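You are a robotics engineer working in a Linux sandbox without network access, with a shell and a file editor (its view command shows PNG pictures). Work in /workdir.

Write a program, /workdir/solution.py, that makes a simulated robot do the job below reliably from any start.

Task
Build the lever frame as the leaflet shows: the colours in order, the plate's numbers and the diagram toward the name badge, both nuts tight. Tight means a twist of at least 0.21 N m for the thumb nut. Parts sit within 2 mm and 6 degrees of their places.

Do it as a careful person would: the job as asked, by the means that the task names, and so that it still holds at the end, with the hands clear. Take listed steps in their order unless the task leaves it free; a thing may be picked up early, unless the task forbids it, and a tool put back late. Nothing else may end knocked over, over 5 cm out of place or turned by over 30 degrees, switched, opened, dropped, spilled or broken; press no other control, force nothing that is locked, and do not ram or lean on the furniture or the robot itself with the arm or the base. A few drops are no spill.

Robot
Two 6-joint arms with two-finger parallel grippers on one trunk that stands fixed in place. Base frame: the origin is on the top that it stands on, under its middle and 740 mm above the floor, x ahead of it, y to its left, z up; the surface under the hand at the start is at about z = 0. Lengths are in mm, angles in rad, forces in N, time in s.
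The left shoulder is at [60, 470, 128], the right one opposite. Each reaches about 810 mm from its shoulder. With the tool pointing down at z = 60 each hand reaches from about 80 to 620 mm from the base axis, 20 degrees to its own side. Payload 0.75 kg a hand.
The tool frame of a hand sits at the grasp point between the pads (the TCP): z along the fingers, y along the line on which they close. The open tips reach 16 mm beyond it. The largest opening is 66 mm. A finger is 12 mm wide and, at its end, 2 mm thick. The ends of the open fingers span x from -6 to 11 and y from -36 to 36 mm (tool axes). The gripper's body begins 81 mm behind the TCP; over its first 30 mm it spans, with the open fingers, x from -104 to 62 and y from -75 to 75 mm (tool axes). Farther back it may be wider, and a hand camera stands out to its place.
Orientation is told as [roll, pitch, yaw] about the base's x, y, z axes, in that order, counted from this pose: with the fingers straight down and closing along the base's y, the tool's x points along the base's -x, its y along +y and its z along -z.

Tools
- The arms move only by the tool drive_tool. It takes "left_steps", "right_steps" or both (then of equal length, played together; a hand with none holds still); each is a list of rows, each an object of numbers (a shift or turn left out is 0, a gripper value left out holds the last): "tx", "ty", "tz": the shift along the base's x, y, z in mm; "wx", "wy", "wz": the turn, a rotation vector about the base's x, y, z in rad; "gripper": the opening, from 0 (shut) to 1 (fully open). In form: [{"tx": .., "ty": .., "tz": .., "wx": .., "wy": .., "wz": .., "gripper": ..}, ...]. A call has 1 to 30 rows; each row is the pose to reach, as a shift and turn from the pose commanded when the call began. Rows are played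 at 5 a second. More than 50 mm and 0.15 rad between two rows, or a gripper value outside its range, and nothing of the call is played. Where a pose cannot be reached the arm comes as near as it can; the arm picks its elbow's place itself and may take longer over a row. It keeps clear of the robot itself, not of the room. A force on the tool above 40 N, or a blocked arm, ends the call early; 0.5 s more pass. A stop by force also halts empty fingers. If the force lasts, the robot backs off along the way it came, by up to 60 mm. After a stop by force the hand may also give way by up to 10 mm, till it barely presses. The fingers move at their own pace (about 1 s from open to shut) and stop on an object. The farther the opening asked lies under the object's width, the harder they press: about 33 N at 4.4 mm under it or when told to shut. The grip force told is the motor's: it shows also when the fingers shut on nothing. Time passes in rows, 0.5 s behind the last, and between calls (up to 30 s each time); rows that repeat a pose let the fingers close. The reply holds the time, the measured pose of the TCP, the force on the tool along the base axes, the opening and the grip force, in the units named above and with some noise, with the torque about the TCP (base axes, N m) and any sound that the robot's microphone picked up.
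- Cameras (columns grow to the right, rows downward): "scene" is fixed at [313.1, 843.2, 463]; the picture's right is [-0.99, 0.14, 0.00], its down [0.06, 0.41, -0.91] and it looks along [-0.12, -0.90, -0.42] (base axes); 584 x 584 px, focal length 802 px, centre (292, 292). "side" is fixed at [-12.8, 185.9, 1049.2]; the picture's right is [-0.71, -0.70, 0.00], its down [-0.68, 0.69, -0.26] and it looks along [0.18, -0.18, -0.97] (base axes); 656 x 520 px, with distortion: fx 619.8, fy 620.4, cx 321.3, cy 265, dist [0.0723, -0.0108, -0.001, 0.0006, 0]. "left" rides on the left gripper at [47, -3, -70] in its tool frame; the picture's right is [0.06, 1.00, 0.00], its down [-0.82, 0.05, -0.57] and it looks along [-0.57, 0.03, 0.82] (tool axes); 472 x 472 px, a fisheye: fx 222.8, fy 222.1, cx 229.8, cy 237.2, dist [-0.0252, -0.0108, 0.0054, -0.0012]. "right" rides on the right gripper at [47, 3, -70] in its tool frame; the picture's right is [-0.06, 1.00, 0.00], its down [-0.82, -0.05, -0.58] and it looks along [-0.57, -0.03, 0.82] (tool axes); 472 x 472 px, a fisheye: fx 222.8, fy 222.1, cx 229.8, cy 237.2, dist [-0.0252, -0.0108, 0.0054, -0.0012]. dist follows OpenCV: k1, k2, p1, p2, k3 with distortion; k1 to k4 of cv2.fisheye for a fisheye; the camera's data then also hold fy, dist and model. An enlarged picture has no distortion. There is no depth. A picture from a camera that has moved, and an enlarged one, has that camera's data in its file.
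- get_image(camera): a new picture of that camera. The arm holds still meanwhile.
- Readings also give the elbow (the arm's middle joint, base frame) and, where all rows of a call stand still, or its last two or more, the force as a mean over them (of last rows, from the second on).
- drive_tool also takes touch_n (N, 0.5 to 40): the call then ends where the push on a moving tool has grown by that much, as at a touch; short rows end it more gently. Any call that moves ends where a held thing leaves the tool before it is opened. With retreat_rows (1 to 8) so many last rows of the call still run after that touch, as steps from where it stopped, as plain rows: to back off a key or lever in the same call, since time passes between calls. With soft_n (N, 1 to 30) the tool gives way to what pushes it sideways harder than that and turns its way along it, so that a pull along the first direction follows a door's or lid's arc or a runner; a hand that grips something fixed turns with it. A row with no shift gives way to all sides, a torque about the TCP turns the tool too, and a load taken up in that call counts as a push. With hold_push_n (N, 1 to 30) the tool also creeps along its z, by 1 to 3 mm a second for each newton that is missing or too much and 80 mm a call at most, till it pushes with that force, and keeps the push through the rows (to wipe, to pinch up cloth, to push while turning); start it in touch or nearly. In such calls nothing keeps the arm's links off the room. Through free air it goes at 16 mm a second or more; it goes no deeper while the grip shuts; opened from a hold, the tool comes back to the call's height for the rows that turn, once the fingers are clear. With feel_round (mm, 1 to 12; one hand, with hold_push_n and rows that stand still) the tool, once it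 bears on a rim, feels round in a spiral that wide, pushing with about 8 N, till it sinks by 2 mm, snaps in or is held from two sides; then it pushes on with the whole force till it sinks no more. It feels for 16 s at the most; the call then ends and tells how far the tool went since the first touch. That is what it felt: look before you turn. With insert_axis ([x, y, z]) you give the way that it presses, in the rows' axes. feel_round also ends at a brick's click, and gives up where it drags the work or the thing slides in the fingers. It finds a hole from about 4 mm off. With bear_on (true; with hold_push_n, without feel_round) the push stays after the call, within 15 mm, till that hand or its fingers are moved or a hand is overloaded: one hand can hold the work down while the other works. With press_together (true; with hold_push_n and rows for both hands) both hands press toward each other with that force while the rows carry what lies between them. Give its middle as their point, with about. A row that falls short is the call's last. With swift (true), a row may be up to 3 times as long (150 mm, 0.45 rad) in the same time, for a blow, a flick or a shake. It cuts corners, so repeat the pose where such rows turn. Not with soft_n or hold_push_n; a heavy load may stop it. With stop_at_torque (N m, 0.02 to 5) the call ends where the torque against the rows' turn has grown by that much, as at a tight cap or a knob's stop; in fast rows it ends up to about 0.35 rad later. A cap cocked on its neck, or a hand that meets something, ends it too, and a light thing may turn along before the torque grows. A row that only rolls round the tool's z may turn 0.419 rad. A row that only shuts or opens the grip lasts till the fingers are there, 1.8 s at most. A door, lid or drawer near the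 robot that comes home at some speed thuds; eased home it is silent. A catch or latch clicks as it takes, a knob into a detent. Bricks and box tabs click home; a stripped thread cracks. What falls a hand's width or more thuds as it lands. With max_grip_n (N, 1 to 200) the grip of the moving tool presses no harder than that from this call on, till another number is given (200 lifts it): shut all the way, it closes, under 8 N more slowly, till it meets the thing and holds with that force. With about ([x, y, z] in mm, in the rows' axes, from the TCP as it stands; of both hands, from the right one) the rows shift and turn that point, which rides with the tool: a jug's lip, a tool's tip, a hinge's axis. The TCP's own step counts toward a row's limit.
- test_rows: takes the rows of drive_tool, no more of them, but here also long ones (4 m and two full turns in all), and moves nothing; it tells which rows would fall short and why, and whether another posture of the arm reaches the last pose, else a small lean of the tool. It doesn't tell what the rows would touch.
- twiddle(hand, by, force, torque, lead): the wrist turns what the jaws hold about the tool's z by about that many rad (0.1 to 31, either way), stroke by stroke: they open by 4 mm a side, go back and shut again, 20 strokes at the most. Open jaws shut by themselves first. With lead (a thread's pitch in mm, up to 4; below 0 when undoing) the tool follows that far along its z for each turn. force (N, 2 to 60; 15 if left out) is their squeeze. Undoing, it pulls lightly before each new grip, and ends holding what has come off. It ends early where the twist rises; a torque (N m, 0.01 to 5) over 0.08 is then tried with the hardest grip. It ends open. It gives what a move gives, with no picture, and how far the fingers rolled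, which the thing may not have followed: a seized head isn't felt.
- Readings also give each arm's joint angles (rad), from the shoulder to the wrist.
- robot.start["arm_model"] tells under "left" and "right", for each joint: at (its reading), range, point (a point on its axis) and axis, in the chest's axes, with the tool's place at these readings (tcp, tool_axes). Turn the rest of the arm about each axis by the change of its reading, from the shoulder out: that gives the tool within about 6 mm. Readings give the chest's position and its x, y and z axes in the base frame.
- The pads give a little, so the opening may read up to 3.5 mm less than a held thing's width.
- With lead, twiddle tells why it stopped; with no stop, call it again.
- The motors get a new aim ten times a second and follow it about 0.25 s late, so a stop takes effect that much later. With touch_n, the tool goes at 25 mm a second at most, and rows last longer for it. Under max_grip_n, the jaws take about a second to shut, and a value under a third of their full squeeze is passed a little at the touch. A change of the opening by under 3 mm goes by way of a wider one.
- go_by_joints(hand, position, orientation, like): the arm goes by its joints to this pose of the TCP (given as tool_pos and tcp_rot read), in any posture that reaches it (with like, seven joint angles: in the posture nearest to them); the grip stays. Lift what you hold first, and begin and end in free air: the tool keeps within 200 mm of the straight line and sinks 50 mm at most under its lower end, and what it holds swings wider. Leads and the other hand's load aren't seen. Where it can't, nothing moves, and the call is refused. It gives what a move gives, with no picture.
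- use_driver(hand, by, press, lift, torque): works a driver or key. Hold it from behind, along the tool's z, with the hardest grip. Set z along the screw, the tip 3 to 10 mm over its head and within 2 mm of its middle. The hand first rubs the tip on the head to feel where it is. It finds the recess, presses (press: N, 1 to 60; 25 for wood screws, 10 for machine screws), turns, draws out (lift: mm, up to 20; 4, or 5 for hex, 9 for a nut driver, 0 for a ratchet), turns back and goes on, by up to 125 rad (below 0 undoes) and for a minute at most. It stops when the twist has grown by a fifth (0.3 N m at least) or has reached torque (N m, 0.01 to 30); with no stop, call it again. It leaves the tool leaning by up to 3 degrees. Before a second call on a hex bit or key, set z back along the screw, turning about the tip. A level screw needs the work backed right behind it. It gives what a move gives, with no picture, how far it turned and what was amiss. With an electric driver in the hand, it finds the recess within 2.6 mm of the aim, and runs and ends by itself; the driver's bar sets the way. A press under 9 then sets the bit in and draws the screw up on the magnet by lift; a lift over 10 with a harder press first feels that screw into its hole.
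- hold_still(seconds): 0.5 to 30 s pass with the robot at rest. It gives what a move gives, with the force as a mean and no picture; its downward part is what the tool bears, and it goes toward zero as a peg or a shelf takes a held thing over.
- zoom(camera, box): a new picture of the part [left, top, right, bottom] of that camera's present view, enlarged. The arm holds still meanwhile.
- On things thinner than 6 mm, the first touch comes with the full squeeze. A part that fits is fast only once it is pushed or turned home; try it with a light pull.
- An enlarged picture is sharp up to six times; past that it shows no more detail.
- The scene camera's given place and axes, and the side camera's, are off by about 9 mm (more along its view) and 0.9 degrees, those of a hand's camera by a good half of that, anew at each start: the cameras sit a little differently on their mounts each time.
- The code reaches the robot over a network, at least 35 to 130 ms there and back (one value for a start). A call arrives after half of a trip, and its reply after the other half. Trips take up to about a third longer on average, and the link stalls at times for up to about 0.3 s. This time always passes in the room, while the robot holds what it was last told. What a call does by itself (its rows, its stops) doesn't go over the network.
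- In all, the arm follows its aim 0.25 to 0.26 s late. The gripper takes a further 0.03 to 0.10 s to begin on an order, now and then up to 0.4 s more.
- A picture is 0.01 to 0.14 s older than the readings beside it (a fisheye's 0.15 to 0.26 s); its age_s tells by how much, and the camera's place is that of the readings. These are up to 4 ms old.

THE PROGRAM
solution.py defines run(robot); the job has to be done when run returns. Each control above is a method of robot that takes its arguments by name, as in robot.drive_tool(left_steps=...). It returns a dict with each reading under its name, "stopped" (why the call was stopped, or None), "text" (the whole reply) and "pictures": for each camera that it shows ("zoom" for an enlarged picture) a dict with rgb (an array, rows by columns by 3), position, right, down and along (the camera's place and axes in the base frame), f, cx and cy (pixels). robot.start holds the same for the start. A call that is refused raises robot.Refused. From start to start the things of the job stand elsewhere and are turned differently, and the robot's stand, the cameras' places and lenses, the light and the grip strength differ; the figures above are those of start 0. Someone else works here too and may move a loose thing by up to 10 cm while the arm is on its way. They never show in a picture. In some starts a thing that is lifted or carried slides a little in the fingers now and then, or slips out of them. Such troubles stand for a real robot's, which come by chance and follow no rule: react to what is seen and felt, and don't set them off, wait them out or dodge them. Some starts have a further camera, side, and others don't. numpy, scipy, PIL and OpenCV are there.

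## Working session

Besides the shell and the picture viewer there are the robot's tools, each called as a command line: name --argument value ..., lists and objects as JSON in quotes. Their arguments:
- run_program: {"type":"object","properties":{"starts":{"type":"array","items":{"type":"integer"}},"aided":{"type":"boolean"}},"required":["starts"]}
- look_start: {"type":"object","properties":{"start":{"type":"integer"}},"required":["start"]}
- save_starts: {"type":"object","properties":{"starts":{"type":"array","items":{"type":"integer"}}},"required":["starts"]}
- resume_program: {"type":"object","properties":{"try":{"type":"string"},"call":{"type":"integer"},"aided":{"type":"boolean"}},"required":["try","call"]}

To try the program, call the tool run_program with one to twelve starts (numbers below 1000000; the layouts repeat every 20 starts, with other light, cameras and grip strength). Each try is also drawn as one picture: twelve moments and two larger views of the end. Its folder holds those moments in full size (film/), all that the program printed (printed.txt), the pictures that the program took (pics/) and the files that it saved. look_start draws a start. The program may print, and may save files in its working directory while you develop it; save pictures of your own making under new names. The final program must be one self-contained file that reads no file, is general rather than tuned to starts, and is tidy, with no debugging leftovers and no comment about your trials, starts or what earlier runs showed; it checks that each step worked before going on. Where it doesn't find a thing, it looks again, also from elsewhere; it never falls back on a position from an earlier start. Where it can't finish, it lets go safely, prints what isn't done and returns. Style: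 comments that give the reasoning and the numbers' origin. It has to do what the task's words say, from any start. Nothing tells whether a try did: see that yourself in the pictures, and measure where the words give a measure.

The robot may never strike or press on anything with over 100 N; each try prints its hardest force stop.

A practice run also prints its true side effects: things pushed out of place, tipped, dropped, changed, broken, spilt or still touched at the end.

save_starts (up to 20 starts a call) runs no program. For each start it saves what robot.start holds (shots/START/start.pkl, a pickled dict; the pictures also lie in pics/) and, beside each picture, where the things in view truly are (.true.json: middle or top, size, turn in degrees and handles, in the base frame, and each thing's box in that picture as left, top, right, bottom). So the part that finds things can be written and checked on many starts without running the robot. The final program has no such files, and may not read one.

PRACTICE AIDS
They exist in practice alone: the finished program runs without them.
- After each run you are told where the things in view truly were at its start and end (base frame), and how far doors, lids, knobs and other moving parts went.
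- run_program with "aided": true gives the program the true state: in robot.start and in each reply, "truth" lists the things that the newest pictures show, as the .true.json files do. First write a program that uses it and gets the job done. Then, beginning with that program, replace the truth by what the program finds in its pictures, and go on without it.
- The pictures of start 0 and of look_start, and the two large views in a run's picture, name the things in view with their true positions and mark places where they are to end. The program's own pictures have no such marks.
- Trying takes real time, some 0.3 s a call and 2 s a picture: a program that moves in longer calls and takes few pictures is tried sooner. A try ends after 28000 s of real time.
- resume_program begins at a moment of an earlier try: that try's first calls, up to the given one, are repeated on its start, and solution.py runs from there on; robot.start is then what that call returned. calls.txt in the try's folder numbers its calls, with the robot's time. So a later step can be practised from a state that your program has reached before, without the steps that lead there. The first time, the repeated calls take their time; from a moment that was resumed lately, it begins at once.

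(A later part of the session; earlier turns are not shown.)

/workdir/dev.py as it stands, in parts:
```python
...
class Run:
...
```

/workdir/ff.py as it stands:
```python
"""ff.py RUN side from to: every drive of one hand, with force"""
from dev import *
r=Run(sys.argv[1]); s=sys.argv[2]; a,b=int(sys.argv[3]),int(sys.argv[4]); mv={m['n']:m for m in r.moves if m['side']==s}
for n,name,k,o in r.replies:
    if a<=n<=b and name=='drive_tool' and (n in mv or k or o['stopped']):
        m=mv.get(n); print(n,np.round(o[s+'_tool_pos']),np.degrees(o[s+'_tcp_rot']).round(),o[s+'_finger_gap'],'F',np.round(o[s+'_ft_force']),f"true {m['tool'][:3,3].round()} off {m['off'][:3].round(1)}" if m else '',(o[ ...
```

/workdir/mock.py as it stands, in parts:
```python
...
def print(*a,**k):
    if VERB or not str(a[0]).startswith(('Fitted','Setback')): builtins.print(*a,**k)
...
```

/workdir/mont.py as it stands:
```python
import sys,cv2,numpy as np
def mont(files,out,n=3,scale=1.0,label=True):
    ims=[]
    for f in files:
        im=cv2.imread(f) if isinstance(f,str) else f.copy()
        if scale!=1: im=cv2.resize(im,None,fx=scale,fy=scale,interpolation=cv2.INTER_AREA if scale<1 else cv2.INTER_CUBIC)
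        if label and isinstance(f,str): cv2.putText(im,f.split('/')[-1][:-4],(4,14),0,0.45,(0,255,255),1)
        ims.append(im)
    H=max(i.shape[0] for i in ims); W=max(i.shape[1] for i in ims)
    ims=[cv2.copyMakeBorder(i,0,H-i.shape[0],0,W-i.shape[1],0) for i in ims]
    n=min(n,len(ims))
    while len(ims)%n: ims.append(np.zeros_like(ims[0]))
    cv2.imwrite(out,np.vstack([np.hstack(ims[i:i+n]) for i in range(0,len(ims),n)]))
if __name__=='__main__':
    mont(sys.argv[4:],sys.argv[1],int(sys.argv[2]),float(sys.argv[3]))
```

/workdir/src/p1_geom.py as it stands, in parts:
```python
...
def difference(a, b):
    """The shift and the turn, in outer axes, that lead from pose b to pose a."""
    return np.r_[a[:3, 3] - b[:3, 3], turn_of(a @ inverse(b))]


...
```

```bash
cd /workdir && for d in runs/03[89]_start*; do echo -n "$(basename $d) "; grep -h "survey" $d/say.txt | cut -c1-200 | head -1; done; cat src/hooks.py | head -115
```

```text
038_start50 [26 46s] survey 2.2 [0.99, 0.97, 0.95, 0.94, 0.96, 0.93, 0.96, 0.94, 0.95, 0.94] [270.7 54.8 0. 0. 0. -92.2]
038_start51 [26 46s] survey 1.7 [0.99, 0.96, 0.96, 0.95, 0.96, 0.95, 0.96, 0.94, 0.94, 0.95] [301. 45.9 0. 0. 0. -88.9]
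038_start52 [26 43s] survey 1.4 [0.99, 0.95, 0.94, 0.94, 0.93, 0.97, 0.89, 0.91, 0.94, 0.94] [299.4 56.9 0. 0. 0. -76.2]
038_start53 [26 43s] survey 2.7 [0.98, 0.95, 0.96, 0.92, 0.97, 0.96, 0.95, 0.94, 0.94, 0.92] [291.7 35.6 0. 0. 0. -91.2]
038_start54 [26 45s] survey 1.7 [0.99, 0.98, 0.93, 0.93, 0.94, 0.94, 0.95, 0.95, 0.96, 0.97] [287.1 57.2 0. 0. 0. -82.5]
038_start55 [26 43s] survey 3.0 [0.98, 0.97, 0.97, 0.96, 0.98, 0.93, 0.94, 0.92, 0.97, 0.94] [259.9 43.8 0. 0. 0. -98.9]
038_start56 [26 43s] survey 1.2 [0.98, 0.96, 0.94, 0.94, 0.96, 0.94, 0.97, 0.94, 0.97, 0.95] [282.9 65.6 0. 0. 0. -85. ]
038_start57 [26 43s] survey 1.6 [0.97, 0.97, 0.94, 0.96, 0.96, 0.94, 0.96, 0.94, 0.95, 0.93] [275.1 67.6 0. 0. 0. -84.3]
038_start58 [26 44s] survey 1.8 [0.99, 0.96, 0.94, 0.94, 0.95, 0.94, 0.96, 0.94, 0.96, 0.95] [293. 53. 0. 0. 0. -98.2]
038_start59 [26 44s] survey 2.5 [0.99, 0.98, 0.97, 0.95, 0.97, 0.96, 0.97, 0.93, 0.95, 0.96] [293. 50.3 0. 0. 0. -96.9]
038_start60 [26 44s] survey 1.5 [0.98, 0.95, 0.91, 0.9, 0.94, 0.91, 0.93, 0.95, 0.95, 0.92] [268.4 34.5 0. 0. 0. -84.9]
038_start61 [26 45s] survey 1.6 [0.97, 0.96, 0.92, 0.91, 0.92, 0.92, 0.93, 0.92, 0.97, 0.96] [293.8 54.2 0. 0. 0. -77.2]
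039_start62 [26 45s] survey 3.3 [0.98, 0.97, 0.95, 0.94, 0.96, 0.93, 0.94, 0.95, 0.96, 0.91] [270.4 43.8 0. 0. 0. -75.7]
039_start63 [26 46s] survey 2.0 [0.98, 0.98, 0.97, 0.97, 0.97, 0.96, 0.94, 0.94, 0.96, 0.94] [279.1 60.2 0. 0. 0. -97.7]
039_start64 [26 44s] survey 1.6 [0.99, 0.99, 0.94, 0.93, 0.97, 0.94, 0.96, 0.95, 0.96, 0.94] [267.4 29.1 0. 0. 0. -85.5]
039_start65 [26 44s] survey 2.0 [0.99, 0.97, 0.92, 0.92, 0.92, 0.91, 0.96, 0.93, 0.96, 0.97] [295.9 49.1 0. 0. 0. -97. ]
039_start66 [26 47s] survey 1.7 [0.98, 0.98, 0.92, 0.92, 0.94, 0.9, 0.96, 0.96, 0.97, 0.94] [268.4 25.9 0. 0. 0. -91.8]
039_start67 [26 45s] survey 2.0 [0.95, 0.97, 0.94, 0.95, 0.95, 0.94, 0.93, 0.94, 0.95, 0.95] [285. 52.3 0. 0. 0. -75.5]
039_start68 [26 45s] survey 2.5 [0.98, 0.96, 0.96, 0.95, 0.96, 0.95, 0.96, 0.95, 0.94, 0.94] [288.2 47.5 0. 0. 0. -99. ]
039_start69 [26 45s] survey 3.5 [0.97, 0.95, 0.96, 0.95, 0.97, 0.96, 0.96, 0.96, 0.96, 0.96] [282.5 37.7 0. 0. 0. -95.7]
039_start70 [26 47s] survey 1.9 [0.98, 0.94, 0.93, 0.92, 0.94, 0.9, 0.97, 0.96, 0.95, 0.95] [270.4 54.8 0. 0. 0. -92.2]
039_start71 [26 46s] survey 1.5 [0.99, 0.96, 0.95, 0.96, 0.94, 0.96, 0.95, 0.93, 0.94, 0.97] [301.1 45.2 0. 0. 0. -89. ]
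039_start72 [26 46s] survey 1.4 [0.98, 0.96, 0.96, 0.95, 0.94, 0.97, 0.9, 0.9, 0.93, 0.95] [300.1 57.7 0. 0. 0. -76. ]
039_start73 [26 46s] survey 1.8 [0.98, 0.97, 0.95, 0.91, 0.96, 0.94, 0.95, 0.94, 0.94, 0.94] [289.5 35.1 0. 0. 0. -91.2]
# ---- development hooks ----
import pickle, base64, zlib, time, os, traceback
np.set_printoptions(precision=2, suppress=True, linewidth=170)
LOG = dict(fits=[], moves=[], looks=[], truth=[], notes=[], replies=[], pics=[])
T0, CAP = [time.time()], [4200]
class Spy:
    def __init__(s, robot, n=0):
        s.r, s.n, s.start, s.Refused, s.t, s.truth = robot, n, robot.start, robot.Refused, 0, {}
        s.see(robot.start)
    def see(s, out):
        s.t = out.get('time', s.t)
        tr = out.get('truth')
        if tr:
            LOG['truth'].append((s.n, tr))
    def __getattr__(s, name):
        if name.startswith('__'): raise AttributeError(name)
        def call(**k):
            if time.time() - T0[0] > CAP[0]: raise RuntimeError('real-time cap')
            out = getattr(s.r, name)(**k); s.n += 1; s.see(out)
            for c, p in (out.get('pictures') or {}).items(): p['call'] = s.n; p['cam'] = c; LOG['pics'].append(s.n)
            if name not in ('zoom', 'get_image'):
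                LOG['replies'].append((s.n, name, {a: b for a, b in k.items() if 'steps' not in a}, {a: b for a, b in out.items() if a not in ('pictures', 'truth', 'arm_model')}))
            return out
        return call
SPY = [None]
def shape_name(shape):
    return next((k for k, v in globals().items() if v is shape), None) or shape
def light(v):
    return ({k: x for k, x in v.lens.items() if k != 'rgb'}, v.camera, v.blockers)
_fit = fit
def fit(views, shape, guess, spread, blockers=NOTHING, pivot=(0, 0, 0), starts=4):
    f = _fit(views, shape, guess, spread, blockers, pivot, starts)
    name = shape_name(shape)
    LOG['fits'].append(dict(views=[light(v) for v in views], shape=name if isinstance(name, str) else dict(name.__dict__), guess=guess, spread=spread, blockers=blockers, pivot=pivot, starts=starts,
                            pose=f.pose, support=f.support, count=f.count, weakest=f.weakest, information=f.information, n=SPY[0].n))
    return f
_move = Arm.move
def move(self, *a, **k):
    before = self.joints
    try: return _move(self, *a, **k)
    finally: LOG['moves'].append(dict(n=SPY[0].n, side=self.side, before=before, goal=self.goal, joints=self.joints, aim=self.solve(self.aim, self.joints), heading=self.heading, sag=self.sag, k=k,
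                                      off=difference(self.pose, self.forward(self.goal + self.offsets)[0]), tool=self.pose))
Arm.move = move
_look = Arm.look
def look(self, points=None):
    v = _look(self, points)
    LOG['looks'].append(dict(n=SPY[0].n, side=self.side, view=light(v), joints=self.joints, gap=self.gap, tool=self.pose, mount=self.mount, offsets=self.offsets))
    return v
Arm.look = look
def freeze(o):
    if isinstance(o, Spy): return ('@spy',)
    if isinstance(o, Shape): return ('@shape', shape_name(o))
    if isinstance(o, dict): return {k: freeze(v) for k, v in o.items()}
    if isinstance(o, list): return [freeze(v) for v in o]
    if isinstance(o, tuple): return ('@tuple', [freeze(v) for v in o])
    if type(o).__name__ in ('Arm', 'Job', 'Part', 'Fit'): return ('@obj', type(o).__name__, id(o), freeze(o.__dict__))
    if isinstance(o, np.ndarray) and o.dtype == np.uint8: return np.zeros_like(o)
    return o
def thaw(o, seen):
    if isinstance(o, tuple) and o and isinstance(o[0], str) and o[0][:1] == '@':
        if o[0] == '@spy': return SPY[0]
        if o[0] == '@tuple': return tuple(thaw(o[1], seen))
        if o[0] == '@shape': return globals()[o[1]]
        if o[2] not in seen:
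            seen[o[2]] = x = object.__new__(globals()[o[1]]); x.__dict__.update(thaw(o[3], seen))
        return seen[o[2]]
    if isinstance(o, dict): return {k: thaw(v, seen) for k, v in o.items()}
    if isinstance(o, list): return [thaw(v, seen) for v in o]
    return o
def checkpoint(job, name):
    SPY[0].hold_still(seconds=0.5)
    pickle.dump((SPY[0].n, freeze(job)), open(f'ck_{name}.pkl', 'wb')); say('checkpoint', name)
def restore():
    loaded = [pickle.loads(zlib.decompress(base64.b64decode(c))) for c in CKPTS]
    SPY[0].n, job = min([(n, thaw(state, {})) for n, state in loaded], key=lambda x: sum(np.linalg.norm(a.read[:3, 3] - SPY[0].start[a.side + '_tool_pos']) for a in x[1].arms))
    JOB.append(job)
    for p in job.levers + job.pillars + job.nuts + [job.base, job.plate, job.diagram]: p.__dict__.setdefault('fell', False); p.__dict__.setdefault('width', 0); p.__dict__.setdefault('origin', np.eye(4)); p.__dict__.setdefault('fitted', p.carrier is job.base)
    job.spoiled = []
    job.parts = job.levers + job.pillars + job.nuts + [job.plate, job.diagram]
    for a in job.arms: a.__dict__.setdefault('bias', np.zeros(3)); a.force = 0
    return job
def say(*a):
    with open('say.txt', 'a') as f: print(f'[{SPY[0].n} {SPY[0].t:.0f}s]', ' '.join(str(x) for x in a).replace('np.float64', '').replace('  ', ' ').replace('  ', ' '), file=f)
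def xyzw(m): return np.r_[m[:3, 3], np.degrees(turn_of(m))]
JOB = []
_init = Bench.__init__
def init(self, robot): JOB.append(self); _init(self, robot)
Bench.__init__ = init
_run = globals().get('run')
def run(robot):
    SPY[0] = Spy(robot); t = T0[0] = time.time()
    try: experiment(SPY[0])
    except Exception:
        traceback.print_exc(limit=-3, file=__import__('sys').stdout)
        if JOB: pickle.dump((SPY[0].n, freeze(JOB[-1])), open('ck_fail.pkl', 'wb'))
    finally:
        pickle.dump(LOG, open('log.pkl', 'wb')); print('calls', SPY[0].n, 'time', SPY[0].t, 'real', round(time.time() - t))

def truth_now(word):
    seen = {}
    for n, tr in LOG['truth'][-3:]:
        for t in tr:
            if word in t['name']: seen[(t['name'], *np.round(t['centre'], -1))] = t
    return [(t['centre'], t['yaw'], t['tilt']) for t in seen.values()]
def report(job, part=None):
    if not isinstance(part, Part): return ''
    checkpoint(job, 'trouble%d' % SPY[0].n)
    return 'thought', np.round(xyzw(part.pose)), 'true', truth_now(part.name.split()[0]), 'base', truth_now('base')
def logged(method):
    def step(self, part, *a):
        say('STEP', method.__name__, part.name)
        method(self, part, *a)
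    step.__name__ = method.__name__
    return step
for _n in ('set_lever', 'set_pillar', 'set_plate', 'set_nut', 'set_diagram'): setattr(Job, _n, logged(getattr(Job, _n)))
```

```bash
cd /workdir && python3 ff.py 039_start69 right 262 296 | cut -c1-150; grep -n "over\|PAST\|TROUBLE\|STEP" runs/039_start69/say.txt | awk -F'[][]' '{split($2,a," "); if (a[1]>300) print}' | cut -c1-110 | sed 's/^[0-9]*://' | head -150
```

```text
262 [250. -70. 110.] [  1. -14.  84.] 15.9 F [ 1.  5. -0.] true [253. -78. 105.] off [ 0.6 -1.5  0.5] 
263 [250. -69. 110.] [  1. -14.  84.] 15.9 F [-1. -3. -0.] true [253. -77. 105.] off [ 0.4 -0.5 -0. ] 
264 [251. -69. 110.] [  1. -14.  84.] 15.9 F [-2. -3. -1.] true [253. -77. 105.] off [ 0.7  0.2 -0. ] 
265 [250. -69. 110.] [  1. -14.  84.] 15.9 F [-1. -1. -0.] true [253. -77. 105.] off [0.5 0.  0.3] 
266 [250. -69. 110.] [  1. -14.  84.] 15.9 F [-0. -0.  0.] true [253. -77. 105.] off [0.4 0.  0.2] 
267 [251. -67. 105.] [  1. -14.  84.] 15.9 F [ 0. -0. 12.] true [254. -75. 100.] off [1.4 1.9 5.9] 
269 [251. -68. 106.] [  0. -17.  84.] 15.9 F [-2. -5.  7.] true [253. -75. 100.] off [0.8 1.7 6.3] 
271 [250. -70. 111.] [  0. -16.  84.] 15.9 F [ 0.  1. -2.] true [252. -78. 105.] off [-0.5 -0.4 -2.4] 
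272 [250. -58. 126.] [  1. -17.  84.] 15.9 F [-2. -3. -2.] true [252. -66. 121.] off [-1.1 -0.1 -0.7] 
275 [250. -69. 111.] [  0. -17.  84.] 15.9 F [ 2.  4. -1.] true [252. -77. 105.] off [0.1 0.7 0.7] 
276 [250. -70. 110.] [  0. -17.  84.] 15.9 F [ 2.  3. -1.] true [252. -77. 105.] off [-0.4 -0.2 -0.1] 
277 [251. -68. 106.] [  0. -17.  84.] 15.9 F [-1. -2. 12.] true [253. -75. 100.] off [1.1 1.9 5.9] 
279 [251. -69. 106.] [  0. -18.  84.] 15.9 F [-2. -5.  8.] true [253. -77. 100.] off [0.9 0.8 6.2] 
281 [250. -71. 111.] [  0. -17.  84.] 15.9 F [ 0.  1. -3.] true [252. -78. 105.] off [ 0.3 -1.1 -2.1] 
282 [252. -58. 127.] [  0. -18.  84.] 15.9 F [-2. -4. -1.] true [254. -66. 121.] off [ 0.9 -0.8 -0.1] 
285 [251. -69. 110.] [  0. -17.  84.] 15.9 F [ 3.  5. -0.] true [253. -77. 105.] off [ 0.6 -0.   0. ] 
286 [249. -69. 109.] [  1. -17.  84.] 15.9 F [2. 4. 0.] true [251. -77. 104.] off [-1.4 -0.2 -0.9] 
287 [252. -69. 112.] [  0. -18.  84.] 15.9 F [-1.  0. -2.] true [254. -77. 106.] off [1.6 0.3 1.6] 
288 [250. -69. 110.] [  1. -17.  84.] 15.9 F [ 2.  3. -1.] true [251. -77. 105.] off [-0.8  0.  -0. ] 
289 [250. -69. 110.] [  1. -17.  84.] 15.9 F [ 2.  0. -2.] true [251. -77. 105.] off [-0.8 -0.2 -0.5] 
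290 [250. -68. 112.] [  0. -18.  84.] 15.9 F [-0.  1. -2.] true [252. -76. 106.] off [-0.1  1.2  1. ] 
291 [250. -70. 110.] [  1. -17.  84.] 15.9 F [ 2.  4. -0.] true [252. -77. 105.] off [ 0.1 -0.2 -0.3] 
292 [252. -68. 106.] [  0. -18.  84.] 15.9 F [-0. -2. 13.] true [254. -76. 100.] off [1.7 1.4 5.8] 
294 [252. -69. 106.] [ -0. -20.  84.] 15.9 F [-3. -4.  7.] true [253. -77. 100.] off [1.  0.7 5.8] 
296 [251. -69. 112.] [  0. -19.  84.] 15.9 F [ 0.  0. -2.] true [252. -77. 106.] off [ 0.1  0.5 -1.7] 
[303 405s] over [ -0.3 -0.3 75.2 -0. -0.1 -119.6]
[305 407s] PAST 72.0 0 [ 4.8 3.5 71.6 -0.2 0.1 -119.5] -0.4
[307 413s] PAST 72.0 2.5 [ 4.1 2.2 72.  0.6 -0.6 -119.9] 0.1
[309 415s] TROUBLE the pillar does not slip on ('thought', array([249., -78., 79., -0., -0., -35.]), 'true
[322 429s] STEP set_pillar pillar
[347 468s] over [ -0.2 -0.1 76.  0.1 -0.2 -119.8]
[349 470s] PAST 72.0 0 [ 2.5 2.3 72.2 -5.4 2.5 -119.9] 0.9
[351 476s] PAST 72.0 2.5 [ 4.4 2.6 72.2 -1.7 1.5 -119.7] 0.5
[358 483s] over [ 0.2 -0. 75.4 -0.1 -0. -119.6]
[360 485s] PAST 72.0 0 [ 4.2 3. 71.9 -3.1 2. -119.9] 0.3
[362 491s] PAST 72.0 2.5 [ 5.7 2.1 72.1 -0.6 0.2 -120. ] 0.2
[368 497s] over [ -0.1 0.3 73.7 -0.  0.3 -120. ]
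[370 499s] PAST 72.0 0 [ 4.3 3.1 71.6 -2.7 1.9 -120.1] 0.0
[372 504s] PAST 72.0 2.5 [ 4.9 1.6 71.7 -1.3 0.3 -119.8] -0.1
[377 509s] over [ -0.2 -0.4 74.4 -0.5 0.3 -119.7]
[379 512s] PAST 72.0 0 [ 3.7 2.7 70.8 -8.4 5.9 -119.9] 0.1
[381 517s] PAST 72.0 2.5 [ 2.3 2.8 71.8 -3.5 1.1 -120.5] 0.2
[387 524s] over [ -0.1 0.1 75.3 -0.1 -0.2 -120.2]
[389 526s] PAST 72.0 0 [ 3.2 3.2 71.7 -2.5 1.5 -119.7] 0.1
[391 532s] PAST 72.0 2.5 [ 3.1 1.7 71.9 -2.9 1.8 -120.1] 0.3
[393 534s] TROUBLE the pillar does not slip on ('thought', array([251., -80., 77., -1., -0., -35.]), 'true
[405 546s] STEP set_pillar pillar
[426 588s] over [ -0.4 0.2 74.7 0.3 -0. 149.9]
[428 590s] PAST 72.0 0 [ 3.1 2. 71.4 2.9 1. 150. ] -0.3
[430 596s] PAST 72.0 2.5 [ 4.6 3.2 71.7 0. 0.1 150.2] -0.3
[439 605s] over [ -0.5 0.1 75.1 0.1 -0.5 150. ]
[441 607s] PAST 72.0 0 [ 3.2 3.8 71.8 3.3 1.2 149.9] 0.2
[443 613s] PAST 72.0 2.5 [ 3.1 3.9 72.1 -0.3 0. 149.8] 0.1
[448 618s] over [ 0.4 0.1 74.5 0.5 0.1 149.8]
[450 620s] PAST 72.0 0 [ 3. 3.9 71.3 3.9 0.7 149.9] -0.2
[452 626s] PAST 72.0 2.5 [ 5.3 2. 71.8 -1. 0.5 150. ] -0.1
[460 634s] over [ -0.4 0.2 74.9 -0.3 0.1 150.1]
[462 636s] PAST 72.0 0 [ 3.8 2.8 72.1 1. 0.2 150. ] 0.2
[464 642s] PAST 72.0 2.5 [ 5.2 2.1 71.9 -0.9 0.2 149.9] -0.0
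[470 648s] over [ -0.1 0.2 75.4 0.2 -0.2 149.7]
[472 650s] PAST 72.0 0 [ 5. 3.8 71.7 0.8 0.3 150. ] -0.2
[474 656s] PAST 72.0 2.5 [ 5. 2.2 72.1 -0.5 0.2 149.8] 0.2
[476 659s] TROUBLE the pillar does not slip on ('thought', array([ 252., -79., 76., -0., -0., -126.]), 'tr
[488 670s] STEP set_pillar pillar
[507 703s] over [ 0.1 0.3 74.3 0.5 -0.2 -120.1]
[509 706s] PAST 72.0 0 [ 1.9 2.3 71.2 1.3 -1.3 -120.1] -0.6
[511 711s] PAST 72.0 2.5 [ 2.7 4.1 71.7 -0.2 1. -119.9] -0.2
[520 720s] over [ 0.2 0.4 75.4 0.1 -0.5 -120.5]
[522 722s] PAST 72.0 0 [ 0.2 1.1 66.  0.2 -0.6 -120.4] -5.9
[524 725s] PAST 57.5 0 [ -0.  1. 50.6 -0.1 0.6 -120.4] -6.8
[529 730s] STEP set_plate plate
[548 756s] over [ 0.2 -0.2 140.8 -0.1 -0.2 -0.2]
[550 758s] PAST 139.0 0 [ -2.4 -4.2 131. 0. -0.3 0.2] -7.2
[574 780s] over [ 0. -0.4 75.5 0.1 0.3 -0. ]
[576 783s] PAST 72.0 0 [-3.2 -2.5 71.3 -0.3 -0.1 -0.1] -0.4
[578 788s] PAST 72.0 2.5 [-4. -3.1 71.6 0.2 -0.1 0.2] -0.1
[588 798s] over [ 0.2 0.4 74.8 0.1 -0.1 0.1]
[590 800s] PAST 72.0 0 [-5. -2.9 71.3 -0.4 -0.1 -0.2] -0.2
[592 806s] PAST 72.0 2.5 [-5.7 -3.1 71.4 0.3 -0.1 0.1] -0.1
[602 814s] over [-0.3 -0.2 74.2 0.1 0.1 -0. ]
[604 816s] PAST 72.0 0 [-4.5 -3.8 71.3 0.1 -0.1 -0. ] -0.4
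[606 822s] PAST 72.0 2.5 [-4.3 -3.1 71.6 0.1 -0.1 0.2] -0.0
[615 830s] over [-0.2 0.2 75.5 0. -0.1 0.1]
[617 832s] PAST 72.0 0 [-4.1 -2.3 70.8 0.1 -0.1 -0. ] -1.0
[619 838s] PAST 72.0 2.5 [-4.8 -2.9 71.2 0. -0.1 0.1] -0.4
[629 847s] over [-0. 0.3 75.7 -0.1 0. -0. ]
[631 849s] PAST 72.0 0 [-4.3 -2.9 71.2 -0. -0.1 -0.1] -0.5
[633 855s] PAST 72.0 2.5 [-4.9 -3.6 71.3 0.1 -0.1 0.1] -0.3
[636 859s] TROUBLE the plate does not slip on ('thought', array([264., 43., 78., -0., -0., -96.]), 'true',
[658 896s] STEP set_plate plate
[678 921s] over [ 1.1 -1.1 76.2 -0.1 -0.3 0.3]
[680 923s] PAST 72.0 0 [-0.6 0.2 60.5 -0.4 2.5 0.2] -5.4
[682 926s] PAST 57.5 0 [-0.7 0.1 52.4 -0.1 -0.1 -0.3] -4.8
[686 930s] STEP set_nut nut
[722 990s] over [ -0.3 0.3 74.3 0.1 -0.5 -173.3]
[724 992s] PAST 72.0 0 [ -0.1 -0.1 65.4 -0. -0.6 -172.7] -6.5
[904 1342s] STEP set_nut nut
[922 1366s] over [ 0.1 0.1 75.6 0.3 0.2 -110.6]
[924 1368s] PAST 72.0 0 [ 2.2 4.2 71.3 0.2 -0.7 -111.8] -0.5
[926 1374s] PAST 72.0 2.5 [ 3.7 3.8 71.3 0.1 -0.3 -111.6] -0.7
[932 1380s] over [ -0.3 -0.3 75.6 0.3 -0.2 -111.7]
[934 1383s] PAST 72.0 0 [ 2.6 2.8 71.3 0.3 -0.1 -111.7] -0.6
[936 1388s] PAST 72.0 2.5 [ 3.8 2.3 71.5 0.2 -0.4 -112. ] -0.4
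[947 1399s] over [ 0.4 0. 76.1 0.2 0.1 -111.7]
[949 1402s] PAST 72.0 0 [ 2.3 2.5 71.1 0.1 -0.3 -111.8] -0.8
[951 1407s] PAST 72.0 2.5 [ 2.9 2.9 71.2 0.3 0. -112. ] -0.8
[960 1416s] over [ -0.3 -0. 75.  0.1 -0. -112.1]
[962 1418s] PAST 72.0 0 [ 3.3 3. 71.1 -1.  0.8 -112.1] -0.6
[964 1424s] PAST 72.0 2.5 [ 3.5 3.1 71.6 -0.3 -0.1 -112.5] -0.4
[969 1429s] over [ -0.1 -0.4 74.3 -0.3 0.3 -112.5]
[971 1432s] PAST 72.0 0 [ 2.6 2.9 70.7 -0.1 0.1 -112.4] -1.3
[973 1437s] PAST 72.0 2.5 [ 3.7 3.3 70.9 0.7 -0.5 -112.2] -0.9
[975 1440s] TROUBLE the nut does not slip on ('thought', array([252., -79., 78., -0., -0., -28.]), 'true',
[982 1453s] STEP set_nut nut
[988 1463s] over [ 0.3 0.3 76.  0.4 -0.2 -112.4]
[990 1465s] PAST 72.0 0 [ 1.9 2.2 70.6 -0.4 -0. -112.4] -1.3
[992 1471s] PAST 72.0 2.5 [ 2.  2.2 70.7 0.1 -0.2 -112.5] -1.3
[1005 1484s] over [ 0.6 -0.4 75.9 -0.2 -0. -112.4]
[1007 1486s] PAST 72.0 0 [ 2.9 2.5 71.1 0. -0.1 -112.4] -0.8
[1009 1492s] PAST 72.0 2.5 [ 3.9 2.5 71.5 0.6 -0.6 -112.4] -0.4
[1016 1499s] over [ 0.4 -0.2 75.5 0.1 0.1 -112.1]
[1018 1501s] PAST 72.0 0 [ 2.6 3.2 70.9 -0.1 -0.3 -112.7] -1.0
[1020 1507s] PAST 72.0 2.5 [ 2.7 3.1 70.9 0.2 -0.3 -112.5] -1.0
[1025 1512s] over [ -0.1 0.2 74.5 -0. -0. -112.4]
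[1027 1514s] PAST 72.0 0 [ 2.1 2.5 70.8 -0.1 -0. -112.5] -1.2
[1029 1520s] PAST 72.0 2.5 [ 3.2 3.1 71.1 0.5 -0.3 -112.7] -0.7
[1035 1526s] over [ 0.4 -0.2 75.7 0.3 0.2 -112.5]
[1037 1528s] PAST 72.0 0 [ 2.4 3.6 70.5 0.1 0. -112.6] -1.4
[1039 1534s] PAST 72.0 2.5 [ 3.3 2.9 70.8 0. -0.3 -112.5] -1.2
[1041 1537s] TROUBLE the nut does not slip on ('thought', array([253., -78., 77., -0., -0., -28.]), 'true'
[1047 1548s] STEP set_nut nut
[1054 1559s] over [ 0.3 0.4 75.8 -0.1 -0.1 -112.6]
[1056 1562s] PAST 72.0 0 [ 2.9 2.7 71.1 0.2 -0.4 -112.4] -0.8
[1058 1567s] PAST 72.0 2.5 [ 3.5 3.7 71.1 0.7 0. -112.6] -0.7
[1071 1580s] over [ 1.2 -0.4 74.6 -0.1 -0.1 -112.1]
[1073 1582s] PAST 72.0 0 [ 1.9 3.4 71.  0.1 -0.2 -112.5] -0.9
[1075 1588s] PAST 72.0 2.5 [ 3.3 3.2 71.3 0.7 -0.4 -112.8] -0.5
[1083 1596s] over [ -0.3 -0.3 75.2 0.2 0.1 -112.7]
[1085 1598s] PAST 72.0 0 [ 0.9 3.6 70.6 -0.2 0.1 -112.7] -1.4
[1087 1604s] PAST 72.0 2.5 [ 4.4 3. 70.9 0.5 -0.3 -112.6] -1.0
[1094 1611s] over [ 0.3 0.1 75.3 -0.1 -0.1 -112.4]
[1096 1613s] PAST 72.0 0 [ 2.  2.5 70.8 -0.2 -0.1 -112.2] -1.2
[1098 1619s] PAST 72.0 2.5 [ 3.3 2.3 71.  0.6 -0.4 -112.6] -0.8
[1107 1628s] over [ -0. -0.2 75.3 -0.1 -0.2 -112.2]
[1109 1630s] PAST 72.0 0 [ 1.2 2.5 71.2 -0.2 -0. -112.6] -0.8
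[1111 1636s] PAST 72.0 2.5 [ 3.2 3.3 71.6 0.7 -0.5 -112.1] -0.3
[1113 1638s] TROUBLE the nut does not slip on ('thought', array([251., -77., 78., -0., -0., -28.]), 'true'
[1119 1650s] STEP set_nut nut
[1133 1668s] over [ -0. -0.5 74.1 -0.2 0.3 -112.6]
[1135 1671s] PAST 72.0 0 [ 2.6 3.1 70.9 0.2 0. -112.4] -1.1
[1137 1676s] PAST 72.0 2.5 [ 3.6 3. 71.2 0.7 -0.3 -112.4] -0.7
[1142 1682s] over [ 0.3 -0.2 76.1 0.  0.3 -112.4]
[1144 1684s] PAST 72.0 0 [ 2.6 2.3 71.2 0.2 -0.3 -112.4] -0.8
[1146 1690s] PAST 72.0 2.5 [ 3.7 2.7 71.4 0.9 -0.5 -112.3] -0.4
[1153 1697s] over [ -0.3 -0. 74.8 0.7 -0.2 -112.5]
[1155 1699s] PAST 72.0 0 [ 2.1 2.7 70.8 0.1 -0.2 -112.6] -1.1
[1157 1705s] PAST 72.0 2.5 [ 2.6 2.9 71.  0.2 -0.2 -112.5] -1.0
[1166 1714s] over [ 0.4 0.2 75.8 0. -0.3 -112.4]
[1168 1716s] PAST 72.0 0 [ 3.2 2.1 71.2 0. -0.2 -112.6] -0.8
[1170 1722s] PAST 72.0 2.5 [ 4.1 4.1 71.1 0.7 -0.1 -112.4] -0.8
[1176 1728s] over [ -0.1 0.2 75.1 0.1 0.1 -112.7]
[1178 1730s] PAST 72.0 0 [ 3.4 3.2 71.3 0.1 0.2 -112.3] -0.7
[1180 1736s] PAST 72.0 2.5 [ 3.3 2.5 71.2 0.3 -0.3 -112.3] -0.7
[1182 1738s] TROUBLE the nut does not slip on ('thought', array([252., -78., 76., -0., -0., -28.]), 'true'
[1188 1750s] STEP set_nut nut
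[1195 1761s] over [ -0.3 -0.1 75.7 0.1 -0.3 -112.3]
[1197 1764s] PAST 72.0 0 [ 2.  2.5 70.9 0.1 -0.1 -112.6] -1.1
[1199 1769s] PAST 72.0 2.5 [ 2.6 3.5 70.8 0.6 -0.3 -112.5] -1.1
[1210 1780s] over [ -0.  0.2 73.6 -0.2 0.2 -112.5]
[1212 1782s] PAST 72.0 0 [ 2.5 3.4 71.1 -0.1 0.1 -112.6] -0.9
[1214 1788s] PAST 72.0 2.5 [ 3.2 3.2 71.2 0.3 -0.6 -112.4] -0.6
[1220 1795s] over [ 0. -0.2 76.  0.1 -0. -112.5]
[1222 1797s] PAST 72.0 0 [ 3.5 2.5 71.  0.1 0. -112.4] -1.0
[1224 1803s] PAST 72.0 2.5 [ 4.9 2.2 71.2 0.4 -0.7 -112.6] -0.6
[1232 1810s] over [ 0.1 -0. 75.1 0.2 0.2 -112.7]
```

```bash
cd /workdir && cat > e.py <<'E'
from dev import *
r=Run(sys.argv[1]); s=sys.argv[2]
for a,b in zip(sys.argv[3::2],sys.argv[4::2]):
  for m in r.moves:
    if m['side']==s and int(a)<=m['n']<=int(b):
        f=lambda v:' '.join(f'{x*1000:6.1f}' for x in v)
        print(m['n'],'T' if m['k'].get('touching') else ' ','want',f(m['goal']-m['before']),'| got',f(m['joints']-m['before']),'| lead',f(m['aim']-m['goal']), ''.join('-0+'[int(h)+1] for h in m['heading']))
  print()
E
python3 e.py 039_start69 right 249 267 500 523 543 550 916 934; python3 e.py 039_start68 right 240 262
```

```text
249   want    2.1    4.1   36.8   -4.7  -41.1    6.2 | got    2.3    4.1   34.5   -5.7  -37.6    2.4 | lead    5.4    0.1   11.5   -6.1  -21.8   10.0 +++--+
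252   want  -15.0  -27.3  100.0    5.0  -82.9  -14.9 | got  -11.9  -24.7  100.5    2.7  -85.2  -14.5 | lead    0.5  -24.5   13.4   -3.7  -24.6    8.3 --++--
253   want   -1.9   -3.8    1.2    0.0   -0.0   -0.0 | got   -1.7   -3.5    1.3    1.3   -0.5   -3.1 | lead   -1.9  -26.5   12.9   -1.8  -22.8    8.2 --++--
254 T want   -1.4   11.8   18.3    1.1  -28.3    2.5 | got   -2.9    3.1   12.9    2.5  -30.3    3.4 | lead   -2.1    0.7   12.8   -2.8  -22.4   10.7 -+++--
256 T want  -31.3  -69.9  131.8   57.9 -163.8  -59.7 | got  -32.0  -79.9  125.8   60.3 -159.2  -59.4 | lead    5.3    1.5   -0.3   -2.8  -22.4   10.7 ++-+--
258 T want  -14.4  -43.1   45.7   14.5  -45.6  -23.9 | got  -13.4  -45.2   48.2   11.9  -47.4  -20.7 | lead   -2.1  -24.3   12.8   -2.8  -22.4   10.7 --++--
259   want   10.1   21.8  -80.1   -2.2   58.6   14.2 | got   14.2   18.8  -77.3   -1.5   55.6   23.1 | lead    5.3    1.3   -0.3   -5.4  -17.9   12.2 ++--++
262   want  -24.8  -16.8   87.8    8.7  -65.5  -37.9 | got  -27.8  -22.1   94.2    9.1  -69.2  -40.6 | lead   -2.1  -24.4   12.8   -2.8  -22.4    7.8 --++--
263   want    2.9    3.6   -3.6    0.0   -0.0   -0.0 | got    0.8    3.0   -2.6    2.0    0.3   -0.4 | lead    2.0    4.3   -2.5   -3.2  -19.4    8.9 ++-+--
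264   want    1.2   -0.0   -1.0    0.0   -0.0   -0.0 | got   -0.0    2.1   -4.1   -0.1    2.0    0.2 | lead    3.7    4.8   -3.3   -4.8  -19.7    9.0 ++-+--
265   want    1.3   -0.0    1.4   -0.0   -0.0    0.0 | got    0.3   -0.4    1.0   -0.0   -0.6    0.3 | lead    4.7    3.1    7.7   -4.6  -21.3    8.8 ++++--
266   want    1.0   -0.0    0.9   -0.0   -0.0    0.0 | got    0.2   -0.0    0.4   -0.0   -0.4    0.2 | lead    5.5    3.5    8.1   -4.6  -20.8    8.6 ++++--
267 T want    1.7   13.4   18.2   -0.4  -29.5   -1.1 | got   -1.1    5.4   10.7    4.7  -28.0   -5.5 | lead    6.1    3.5    8.4   -4.6  -20.5    8.5 ++++--

500   want   -0.0  -20.3  -20.8   -0.0   41.1    0.1 | got   -0.6  -14.9  -25.0   -0.2   45.7   -1.3 | lead    2.9  -27.1   -0.4   -4.7  -17.0   13.7 +---++
501   want    0.6  -23.5  -20.0    0.2   37.8    1.4 | got   -0.3  -20.3  -25.5    3.8   40.0   -2.1 | lead    3.3  -31.3    2.9   -4.5  -20.7   14.8 +---++
502   want -245.9 -242.1  148.2   -1.3   93.9  378.6 | got -253.7 -243.3  150.5   -0.3   95.0  378.3 | lead   -1.6    2.3    4.8   -6.4  -23.0   13.7 -+----
503   want    7.8   10.0   25.1   -1.0  -37.3    0.1 | got    5.8   12.3   17.5    0.2  -29.9    0.7 | lead    7.5    2.3   13.3   -6.9  -24.0   14.0 +++---
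506   want  -16.5  -30.3  108.2   16.3 -108.1  -25.1 | got  -12.8  -30.9  117.0   15.5 -119.3  -25.5 | lead    2.4  -23.7   19.4   -4.0  -29.4   13.6 --++--
507   want   -3.3   -5.5    0.2    0.0   -0.0   -0.0 | got   -5.3   -4.2    0.9    5.4   -1.1   -2.2 | lead   -0.6  -23.2   12.3   -3.3  -20.9   13.9 --++--
508 T want    1.6   15.7   10.3   -4.3  -18.7    1.8 | got    0.3    2.5   11.1   -5.2  -14.6    2.5 | lead    1.0    1.0   11.7   -7.6  -20.5   15.7 -+++--
510 T want   -5.3   23.1  -12.0   -2.5   15.1   -5.1 | got   -2.9   10.6  -14.3   -3.0   20.5   -6.3 | lead    9.1    0.8    3.2   -7.9  -20.5   15.7 ++----
512 T want   -7.0  -18.9    6.8   -7.9   -0.4   -1.5 | got   -3.9  -18.9    9.2   -7.2   -4.5    1.9 | lead    9.1  -24.4    3.2   -7.9  -20.5   16.3 +---++
513   want    6.3   24.3  -88.1   -1.2   65.2    6.9 | got    8.7   19.1  -79.1    0.6   56.2    2.1 | lead    9.1    0.3    3.2   -7.9  -20.5   16.3 ++--++
516   want  -20.9  -36.9  112.4    1.4  -90.9  -14.7 | got  -17.7  -36.2  112.1   -1.8  -91.7   -7.4 | lead    1.0  -24.1   11.7   -7.6  -20.5   15.9 --++--
517   want   -1.8   -0.0    0.6   -0.0   -0.0   -0.0 | got   -0.3   -1.8    3.1   -0.2   -1.4    2.7 | lead   -1.6  -24.7   11.9   -5.0  -19.9   13.0 --++--
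518   want   -1.5   -0.0   -1.2    0.0   -0.0    0.0 | got   -4.3   -1.8   -1.3    0.7    1.3   -0.5 | lead   -2.8  -23.2   -4.0   -4.9  -18.7   11.9 ---+--
519   want    2.5   -0.0   -0.5   -0.0   -0.0   -0.0 | got    3.0   -0.6   -3.4    1.7   -5.0   -3.6 | lead    7.2  -21.8   -3.9   -5.5  -19.7   12.3 +--+--
520   want   -1.3   -0.0    6.6    0.0   -0.0   -0.0 | got    0.8   -1.7    8.3   -2.3   -2.1    5.4 | lead   -0.5  -21.3    9.9   -6.8  -15.8   15.1 --++--
521 T want   -2.5   16.4   13.5    3.5  -23.1  -12.0 | got   -7.0   13.4   15.9    1.4  -18.1   -9.6 | lead   -2.2    5.3    8.6   -5.0  -14.1   11.4 -+++--
523 T want   -3.9   25.2   18.0    3.4  -34.7  -12.1 | got  -11.5   24.0   20.9    4.5  -30.1  -12.3 | lead   -2.2    5.1    8.6   -5.0  -14.1   11.4 -+++--

544   want -118.8   34.4  -63.3   10.4   33.6 -125.3 | got -118.6   37.7  -64.1   13.0   24.4 -125.6 | lead    3.4   -0.8   -0.2   -3.7  -21.5   12.5 -+-++-
545   want   -0.2   -0.7   53.4   -2.2  -45.9   -2.3 | got   -0.6    1.3   52.3   -0.6  -54.0   -6.6 | lead    3.3  -30.5   11.9   -6.6  -24.3   12.8 --+---
547   want   -6.7   -9.1   36.4   -2.1  -22.6   -3.6 | got   -7.3   -8.0   32.3   -1.4  -19.5    0.9 | lead    3.6  -32.0   12.8   -8.0  -17.9   15.6 --+---
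548   want    0.7   -0.0    1.7    0.0   -0.0    0.0 | got    1.3    0.3    5.2   -0.9   -2.6   -0.9 | lead    8.2  -32.9   16.1   -8.6  -20.4   12.0 +-+---
549 T want   -0.7    2.7   27.7    0.5  -33.3   -5.2 | got    1.9    1.7   31.8   -3.1  -33.6   -4.6 | lead    7.8   -3.5   13.3   -7.9  -18.3   12.7 +++---

916   want   10.9   -0.2   26.2   -8.0  -18.7   23.9 | got    0.4    4.5   17.4   -0.6  -21.3   11.0 | lead   -0.6    5.9    7.4   -0.7  -20.8    6.2 +++--+
919   want    1.8  -34.6  116.7  -19.9  -92.0   10.4 | got   -0.5  -26.2  114.0  -10.8  -86.7    4.1 | lead    5.6  -19.1   14.4   -4.8  -18.7   12.1 +-+--+
920   want   -1.9   -5.8   -1.5    0.0   -0.0   -0.0 | got   -5.5   -4.9   -7.5   -3.1   -5.8    0.9 | lead   -3.5  -25.8   -2.9   -8.5  -23.0   14.6 -----+
921   want    5.0   -3.8   10.5    0.0   -0.0    0.0 | got    3.6   -2.2   10.9    0.3    2.1    0.4 | lead    6.5  -26.5   16.5   -5.9  -18.4   13.9 +-+--+
922   want    1.2   -0.0   -2.2    0.0   -0.0   -0.0 | got    1.7   -2.1   -1.5   -0.4   -0.8   -2.1 | lead    7.6  -27.8    1.9   -6.2  -20.1   13.6 +----+
923 T want    2.4   12.7   19.5   -6.1  -31.6    7.7 | got    5.1   -0.4   19.2   -5.9  -25.1   10.2 | lead    7.2    2.8   16.2   -5.8  -19.5   15.0 +++--+
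925 T want  -12.5   12.5    4.7    3.6   -7.6  -14.3 | got  -11.2   -0.3    1.0    7.3   -0.9  -19.8 | lead    7.2    2.8    1.4   -2.5  -19.5   11.0 ++-+--
927 T want  -11.7  -11.6   -5.8    1.5   21.1   -6.8 | got  -14.3  -10.8   -3.0    6.3   15.3  -16.0 | lead   -0.7  -26.1    1.4   -2.5  -17.4   11.0 ---++-
928   want   11.8   21.9  -86.6   -4.7   67.0   17.9 | got   16.3   21.7  -82.3   -4.4   59.1   21.1 | lead    7.2    2.1    1.4   -5.8  -17.4   15.0 ++--++
931   want  -20.5  -23.1   91.8   -4.0  -64.4  -17.4 | got  -22.2  -27.1  101.8   -1.9  -72.9  -24.6 | lead   -0.7  -26.1   16.2   -6.0  -19.2   11.0 --+---
932   want    0.8   -0.0   -3.5    0.0   -0.0   -0.0 | got   -0.1   -1.0   -4.3    0.1    2.2   -0.0 | lead    3.7  -22.8   -2.1   -7.7  -12.5   14.5 +-----
933 T want    1.7   17.0   12.9   -2.3  -24.3    7.5 | got   -0.3    5.3    7.8    0.9  -14.9   -0.9 | lead    4.3    2.9    8.2   -7.8  -14.2   14.5 +++--+

241 T want    0.8   27.4   33.4   -0.1  -66.1    0.1 | got    0.2   25.7   39.1   -1.1  -69.0    0.4 | lead   -1.3    2.4   20.1   -3.5  -30.0    4.3 -++---
243   want    0.0  -55.4  -73.3   -0.2  128.7    0.5 | got   -1.3  -57.4  -75.1   -0.7  127.5   -2.0 | lead   -1.3  -27.2    2.2   -3.5  -22.6    4.3 ----+-
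246   want -669.1 -516.7  845.7  145.5 -369.4 -896.4 | got -660.7 -518.9  849.1  137.9 -361.3 -877.6 | lead   -0.6   -3.0   19.3   -0.0  -28.6    6.1 --++--
248   want   -6.3   76.2   43.6   25.1 -130.6  -39.7 | got   -9.2   69.8   48.4   23.3 -126.0  -39.9 | lead   -4.7   14.2   16.7    3.8  -32.2   -3.1 -+++--
249   want    3.6    9.0   -7.9   -0.0    0.0   -0.0 | got    4.3    5.7   -3.0   -1.1   -0.2    1.8 | lead    1.8   17.1    2.0    4.7  -34.3   -2.9 ++-+--
250   want   -0.1   -0.0   -4.0   -0.0   -0.0    0.0 | got   -1.3    2.7   -4.7    1.2   -0.5   -1.9 | lead    1.2   19.8   -1.9    5.5  -34.1   -4.3 ++-+--
252   want   -0.0  -43.3  -23.2  -10.3   65.6   14.7 | got    1.0  -39.3  -24.2  -14.4   68.4   16.9 | lead    2.1    2.1   -1.3    1.6  -29.8   -0.6 +---++
253   want   -1.0  -43.3  -25.1   -4.3   62.0   10.7 | got   -0.9  -42.3  -26.1   -1.9   63.6    3.7 | lead   -3.2   -1.2   -0.4    4.7  -32.0   -2.3 ----++
257   want  796.9  566.4 -1159.0 -127.9  517.0 1025.9 | got  794.3  576.9 -1161.4 -121.8  502.9 1024.1 | lead   -3.4    2.7    1.0    4.3  -32.3    0.4 -+-++-
260   want -103.8   32.9  -67.0    6.4   42.1 -103.9 | got -106.5   39.0  -74.6    9.9   40.5 -106.2 | lead   -2.1   -3.7    2.6    1.6  -24.9    1.1 -+-++-
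261   want    2.7   -3.9   60.8   -3.2  -53.7    0.4 | got    3.6   -1.4   50.8   -5.1  -49.6    0.9 | lead    2.8  -32.9   14.4   -1.0  -28.3    2.8 +-+---
```

```bash
cd /workdir && cat > e.py <<'E'
from dev import *
import glob
for name in sorted(os.path.basename(p) for p in glob.glob('runs/03[89]_start*')):
    r=Run(name); out=[]
    for s in ('left','right'):
        mv={m['n']:m for m in r.moves if m['side']==s}
        d=np.array([difference(l['tool'],mv[l['n']-1]['tool']) for l in r.looks if l['side']==s and l['n']-1 in mv])
        d[:,3:]*=1000
        out.append(f"{s} {len(d):3d} "+' '.join(f'{x:5.1f}' for x in np.median(d,0))+' sd '+' '.join(f'{x:3.1f}' for x in d.std(0)[:3]))
    print(name[-2:],' | '.join(out))
E
python3 e.py
```

```text
50 left  40   0.2   0.1   0.2  -1.0   0.6  -0.1 sd 0.2 0.2 0.2 | right  35  -0.1  -0.2   0.0   0.6   1.7   0.4 sd 0.2 0.2 0.1
51 left  51   0.0   0.0   0.1  -0.6   0.2  -0.0 sd 0.2 0.2 0.2 | right  58  -0.2   0.1   0.0  -0.1   0.7   0.0 sd 0.1 0.2 0.2
52 left  52  -0.1  -0.1   0.1   0.6  -0.7   0.6 sd 0.2 0.2 0.2 | right  41   0.2   0.1   0.1   0.2  -1.9   0.1 sd 0.2 0.2 0.1
53 left  56   0.2  -0.0   0.3  -0.3  -0.1   0.2 sd 0.2 0.2 0.3 | right  29   0.1  -0.0  -0.1  -2.0   2.0   0.4 sd 0.2 0.2 0.2
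54 left  40   0.3   0.1  -0.2   0.4   0.5  -0.5 sd 0.2 0.2 0.2 | right  32  -0.1  -0.0   0.4   0.5  -1.4   0.7 sd 0.2 0.2 0.1
55 left  49   0.1   0.0  -0.0  -0.7   1.0   0.6 sd 0.2 0.2 0.2 | right  37   0.4   0.2   0.1  -0.1  -2.6  -0.2 sd 0.2 0.1 0.1
56 left  46  -0.1  -0.0   0.0  -0.4  -0.3   0.6 sd 0.2 0.1 0.2 | right  39   0.0   0.0  -0.2  -0.9   0.6   0.2 sd 0.2 0.3 0.3
57 left  46  -0.1   0.1  -0.0  -0.2  -0.1  -0.8 sd 0.2 0.2 0.2 | right  40  -0.2   0.2  -0.0  -0.6   2.4  -1.3 sd 0.1 0.2 0.2
58 left  46   0.3   0.1   0.2  -0.1  -0.4  -0.3 sd 0.2 0.2 0.2 | right  37   0.1  -0.1   0.3  -1.4  -2.0   0.2 sd 0.2 0.2 0.2
59 left  64  -0.2  -0.1   0.2   0.7   0.6  -0.1 sd 0.2 0.2 0.2 | right  32  -0.0   0.1   0.0  -0.5   1.2  -0.7 sd 0.2 0.2 0.2
60 left  48  -0.1  -0.1   0.2  -0.3   0.4   0.4 sd 0.2 0.1 0.1 | right  42   0.2  -0.1   0.1  -0.7  -0.2  -0.6 sd 0.2 0.2 0.2
61 left  53  -0.2  -0.0   0.2  -1.5  -0.6  -0.3 sd 0.2 0.1 0.1 | right  33  -0.0  -0.1  -0.0  -1.1   0.3   0.2 sd 0.1 0.2 0.2
62 left  40   0.0  -0.1  -0.1  -0.4  -0.6  -0.9 sd 0.1 0.2 0.2 | right  33  -0.1   0.1   0.1   0.2  -0.1  -0.1 sd 0.1 0.1 0.2
63 left  43   0.1  -0.1  -0.1  -0.6   0.4  -0.4 sd 0.2 0.1 0.2 | right  33  -0.2   0.1   0.1   0.7   0.7   0.1 sd 0.2 0.2 0.2
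64 left  42  -0.2  -0.0  -0.1   0.5   1.1   0.0 sd 0.1 0.1 0.2 | right  36   0.1   0.1  -0.1   0.1   0.5  -0.9 sd 0.2 0.2 0.2
65 left  61   0.0  -0.4   0.1   0.0  -0.7  -0.0 sd 0.2 0.2 0.2 | right  41  -0.3   0.3   0.0   2.1   0.2   0.1 sd 0.2 0.2 0.2
66 left  69   0.0  -0.0  -0.3   1.1   0.2  -0.6 sd 0.2 0.2 0.2 | right  37  -0.1  -0.1   0.3  -1.1   0.2  -0.6 sd 0.2 0.2 0.2
67 left  43   0.0  -0.0   0.0   0.4   0.8  -0.2 sd 0.1 0.2 0.2 | right  34  -0.0   0.1   0.1   1.3  -2.0   0.7 sd 0.2 0.1 0.2
68 left  40  -0.2   0.2  -0.0  -0.3   0.1  -1.0 sd 0.1 0.2 0.2 | right  35   0.0  -0.0  -0.0  -0.4   1.8   0.3 sd 0.1 0.1 0.2
69 left  61   0.1   0.0   0.0   0.4  -0.8  -0.3 sd 0.4 0.3 0.2 | right 213  -2.6   3.1   0.5  -1.0   1.6   0.5 sd 0.6 0.9 0.4
70 left  40   0.1  -0.0  -0.1   0.1   0.5  -0.2 sd 0.2 0.2 0.2 | right  32   0.1   0.2   0.2   0.3   1.7  -0.0 sd 0.2 0.2 0.2
71 left  47  -0.0   0.1  -0.4  -1.1   0.1  -0.4 sd 0.2 0.2 0.1 | right  38  -0.2  -0.1  -0.2  -0.6   1.1  -0.9 sd 0.1 0.2 0.1
72 left  41  -0.4   0.1   0.1  -0.3  -0.3  -0.3 sd 0.1 0.1 0.2 | right  41   0.2  -0.0   0.1  -0.7   0.9  -0.7 sd 0.2 0.2 0.2
73 left  42  -0.1   0.0   0.1  -0.3   0.5  -0.7 sd 0.2 0.1 0.1 | right  35  -0.0   0.1   0.2   0.8   1.6   1.3 sd 0.2 0.2 0.2
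```

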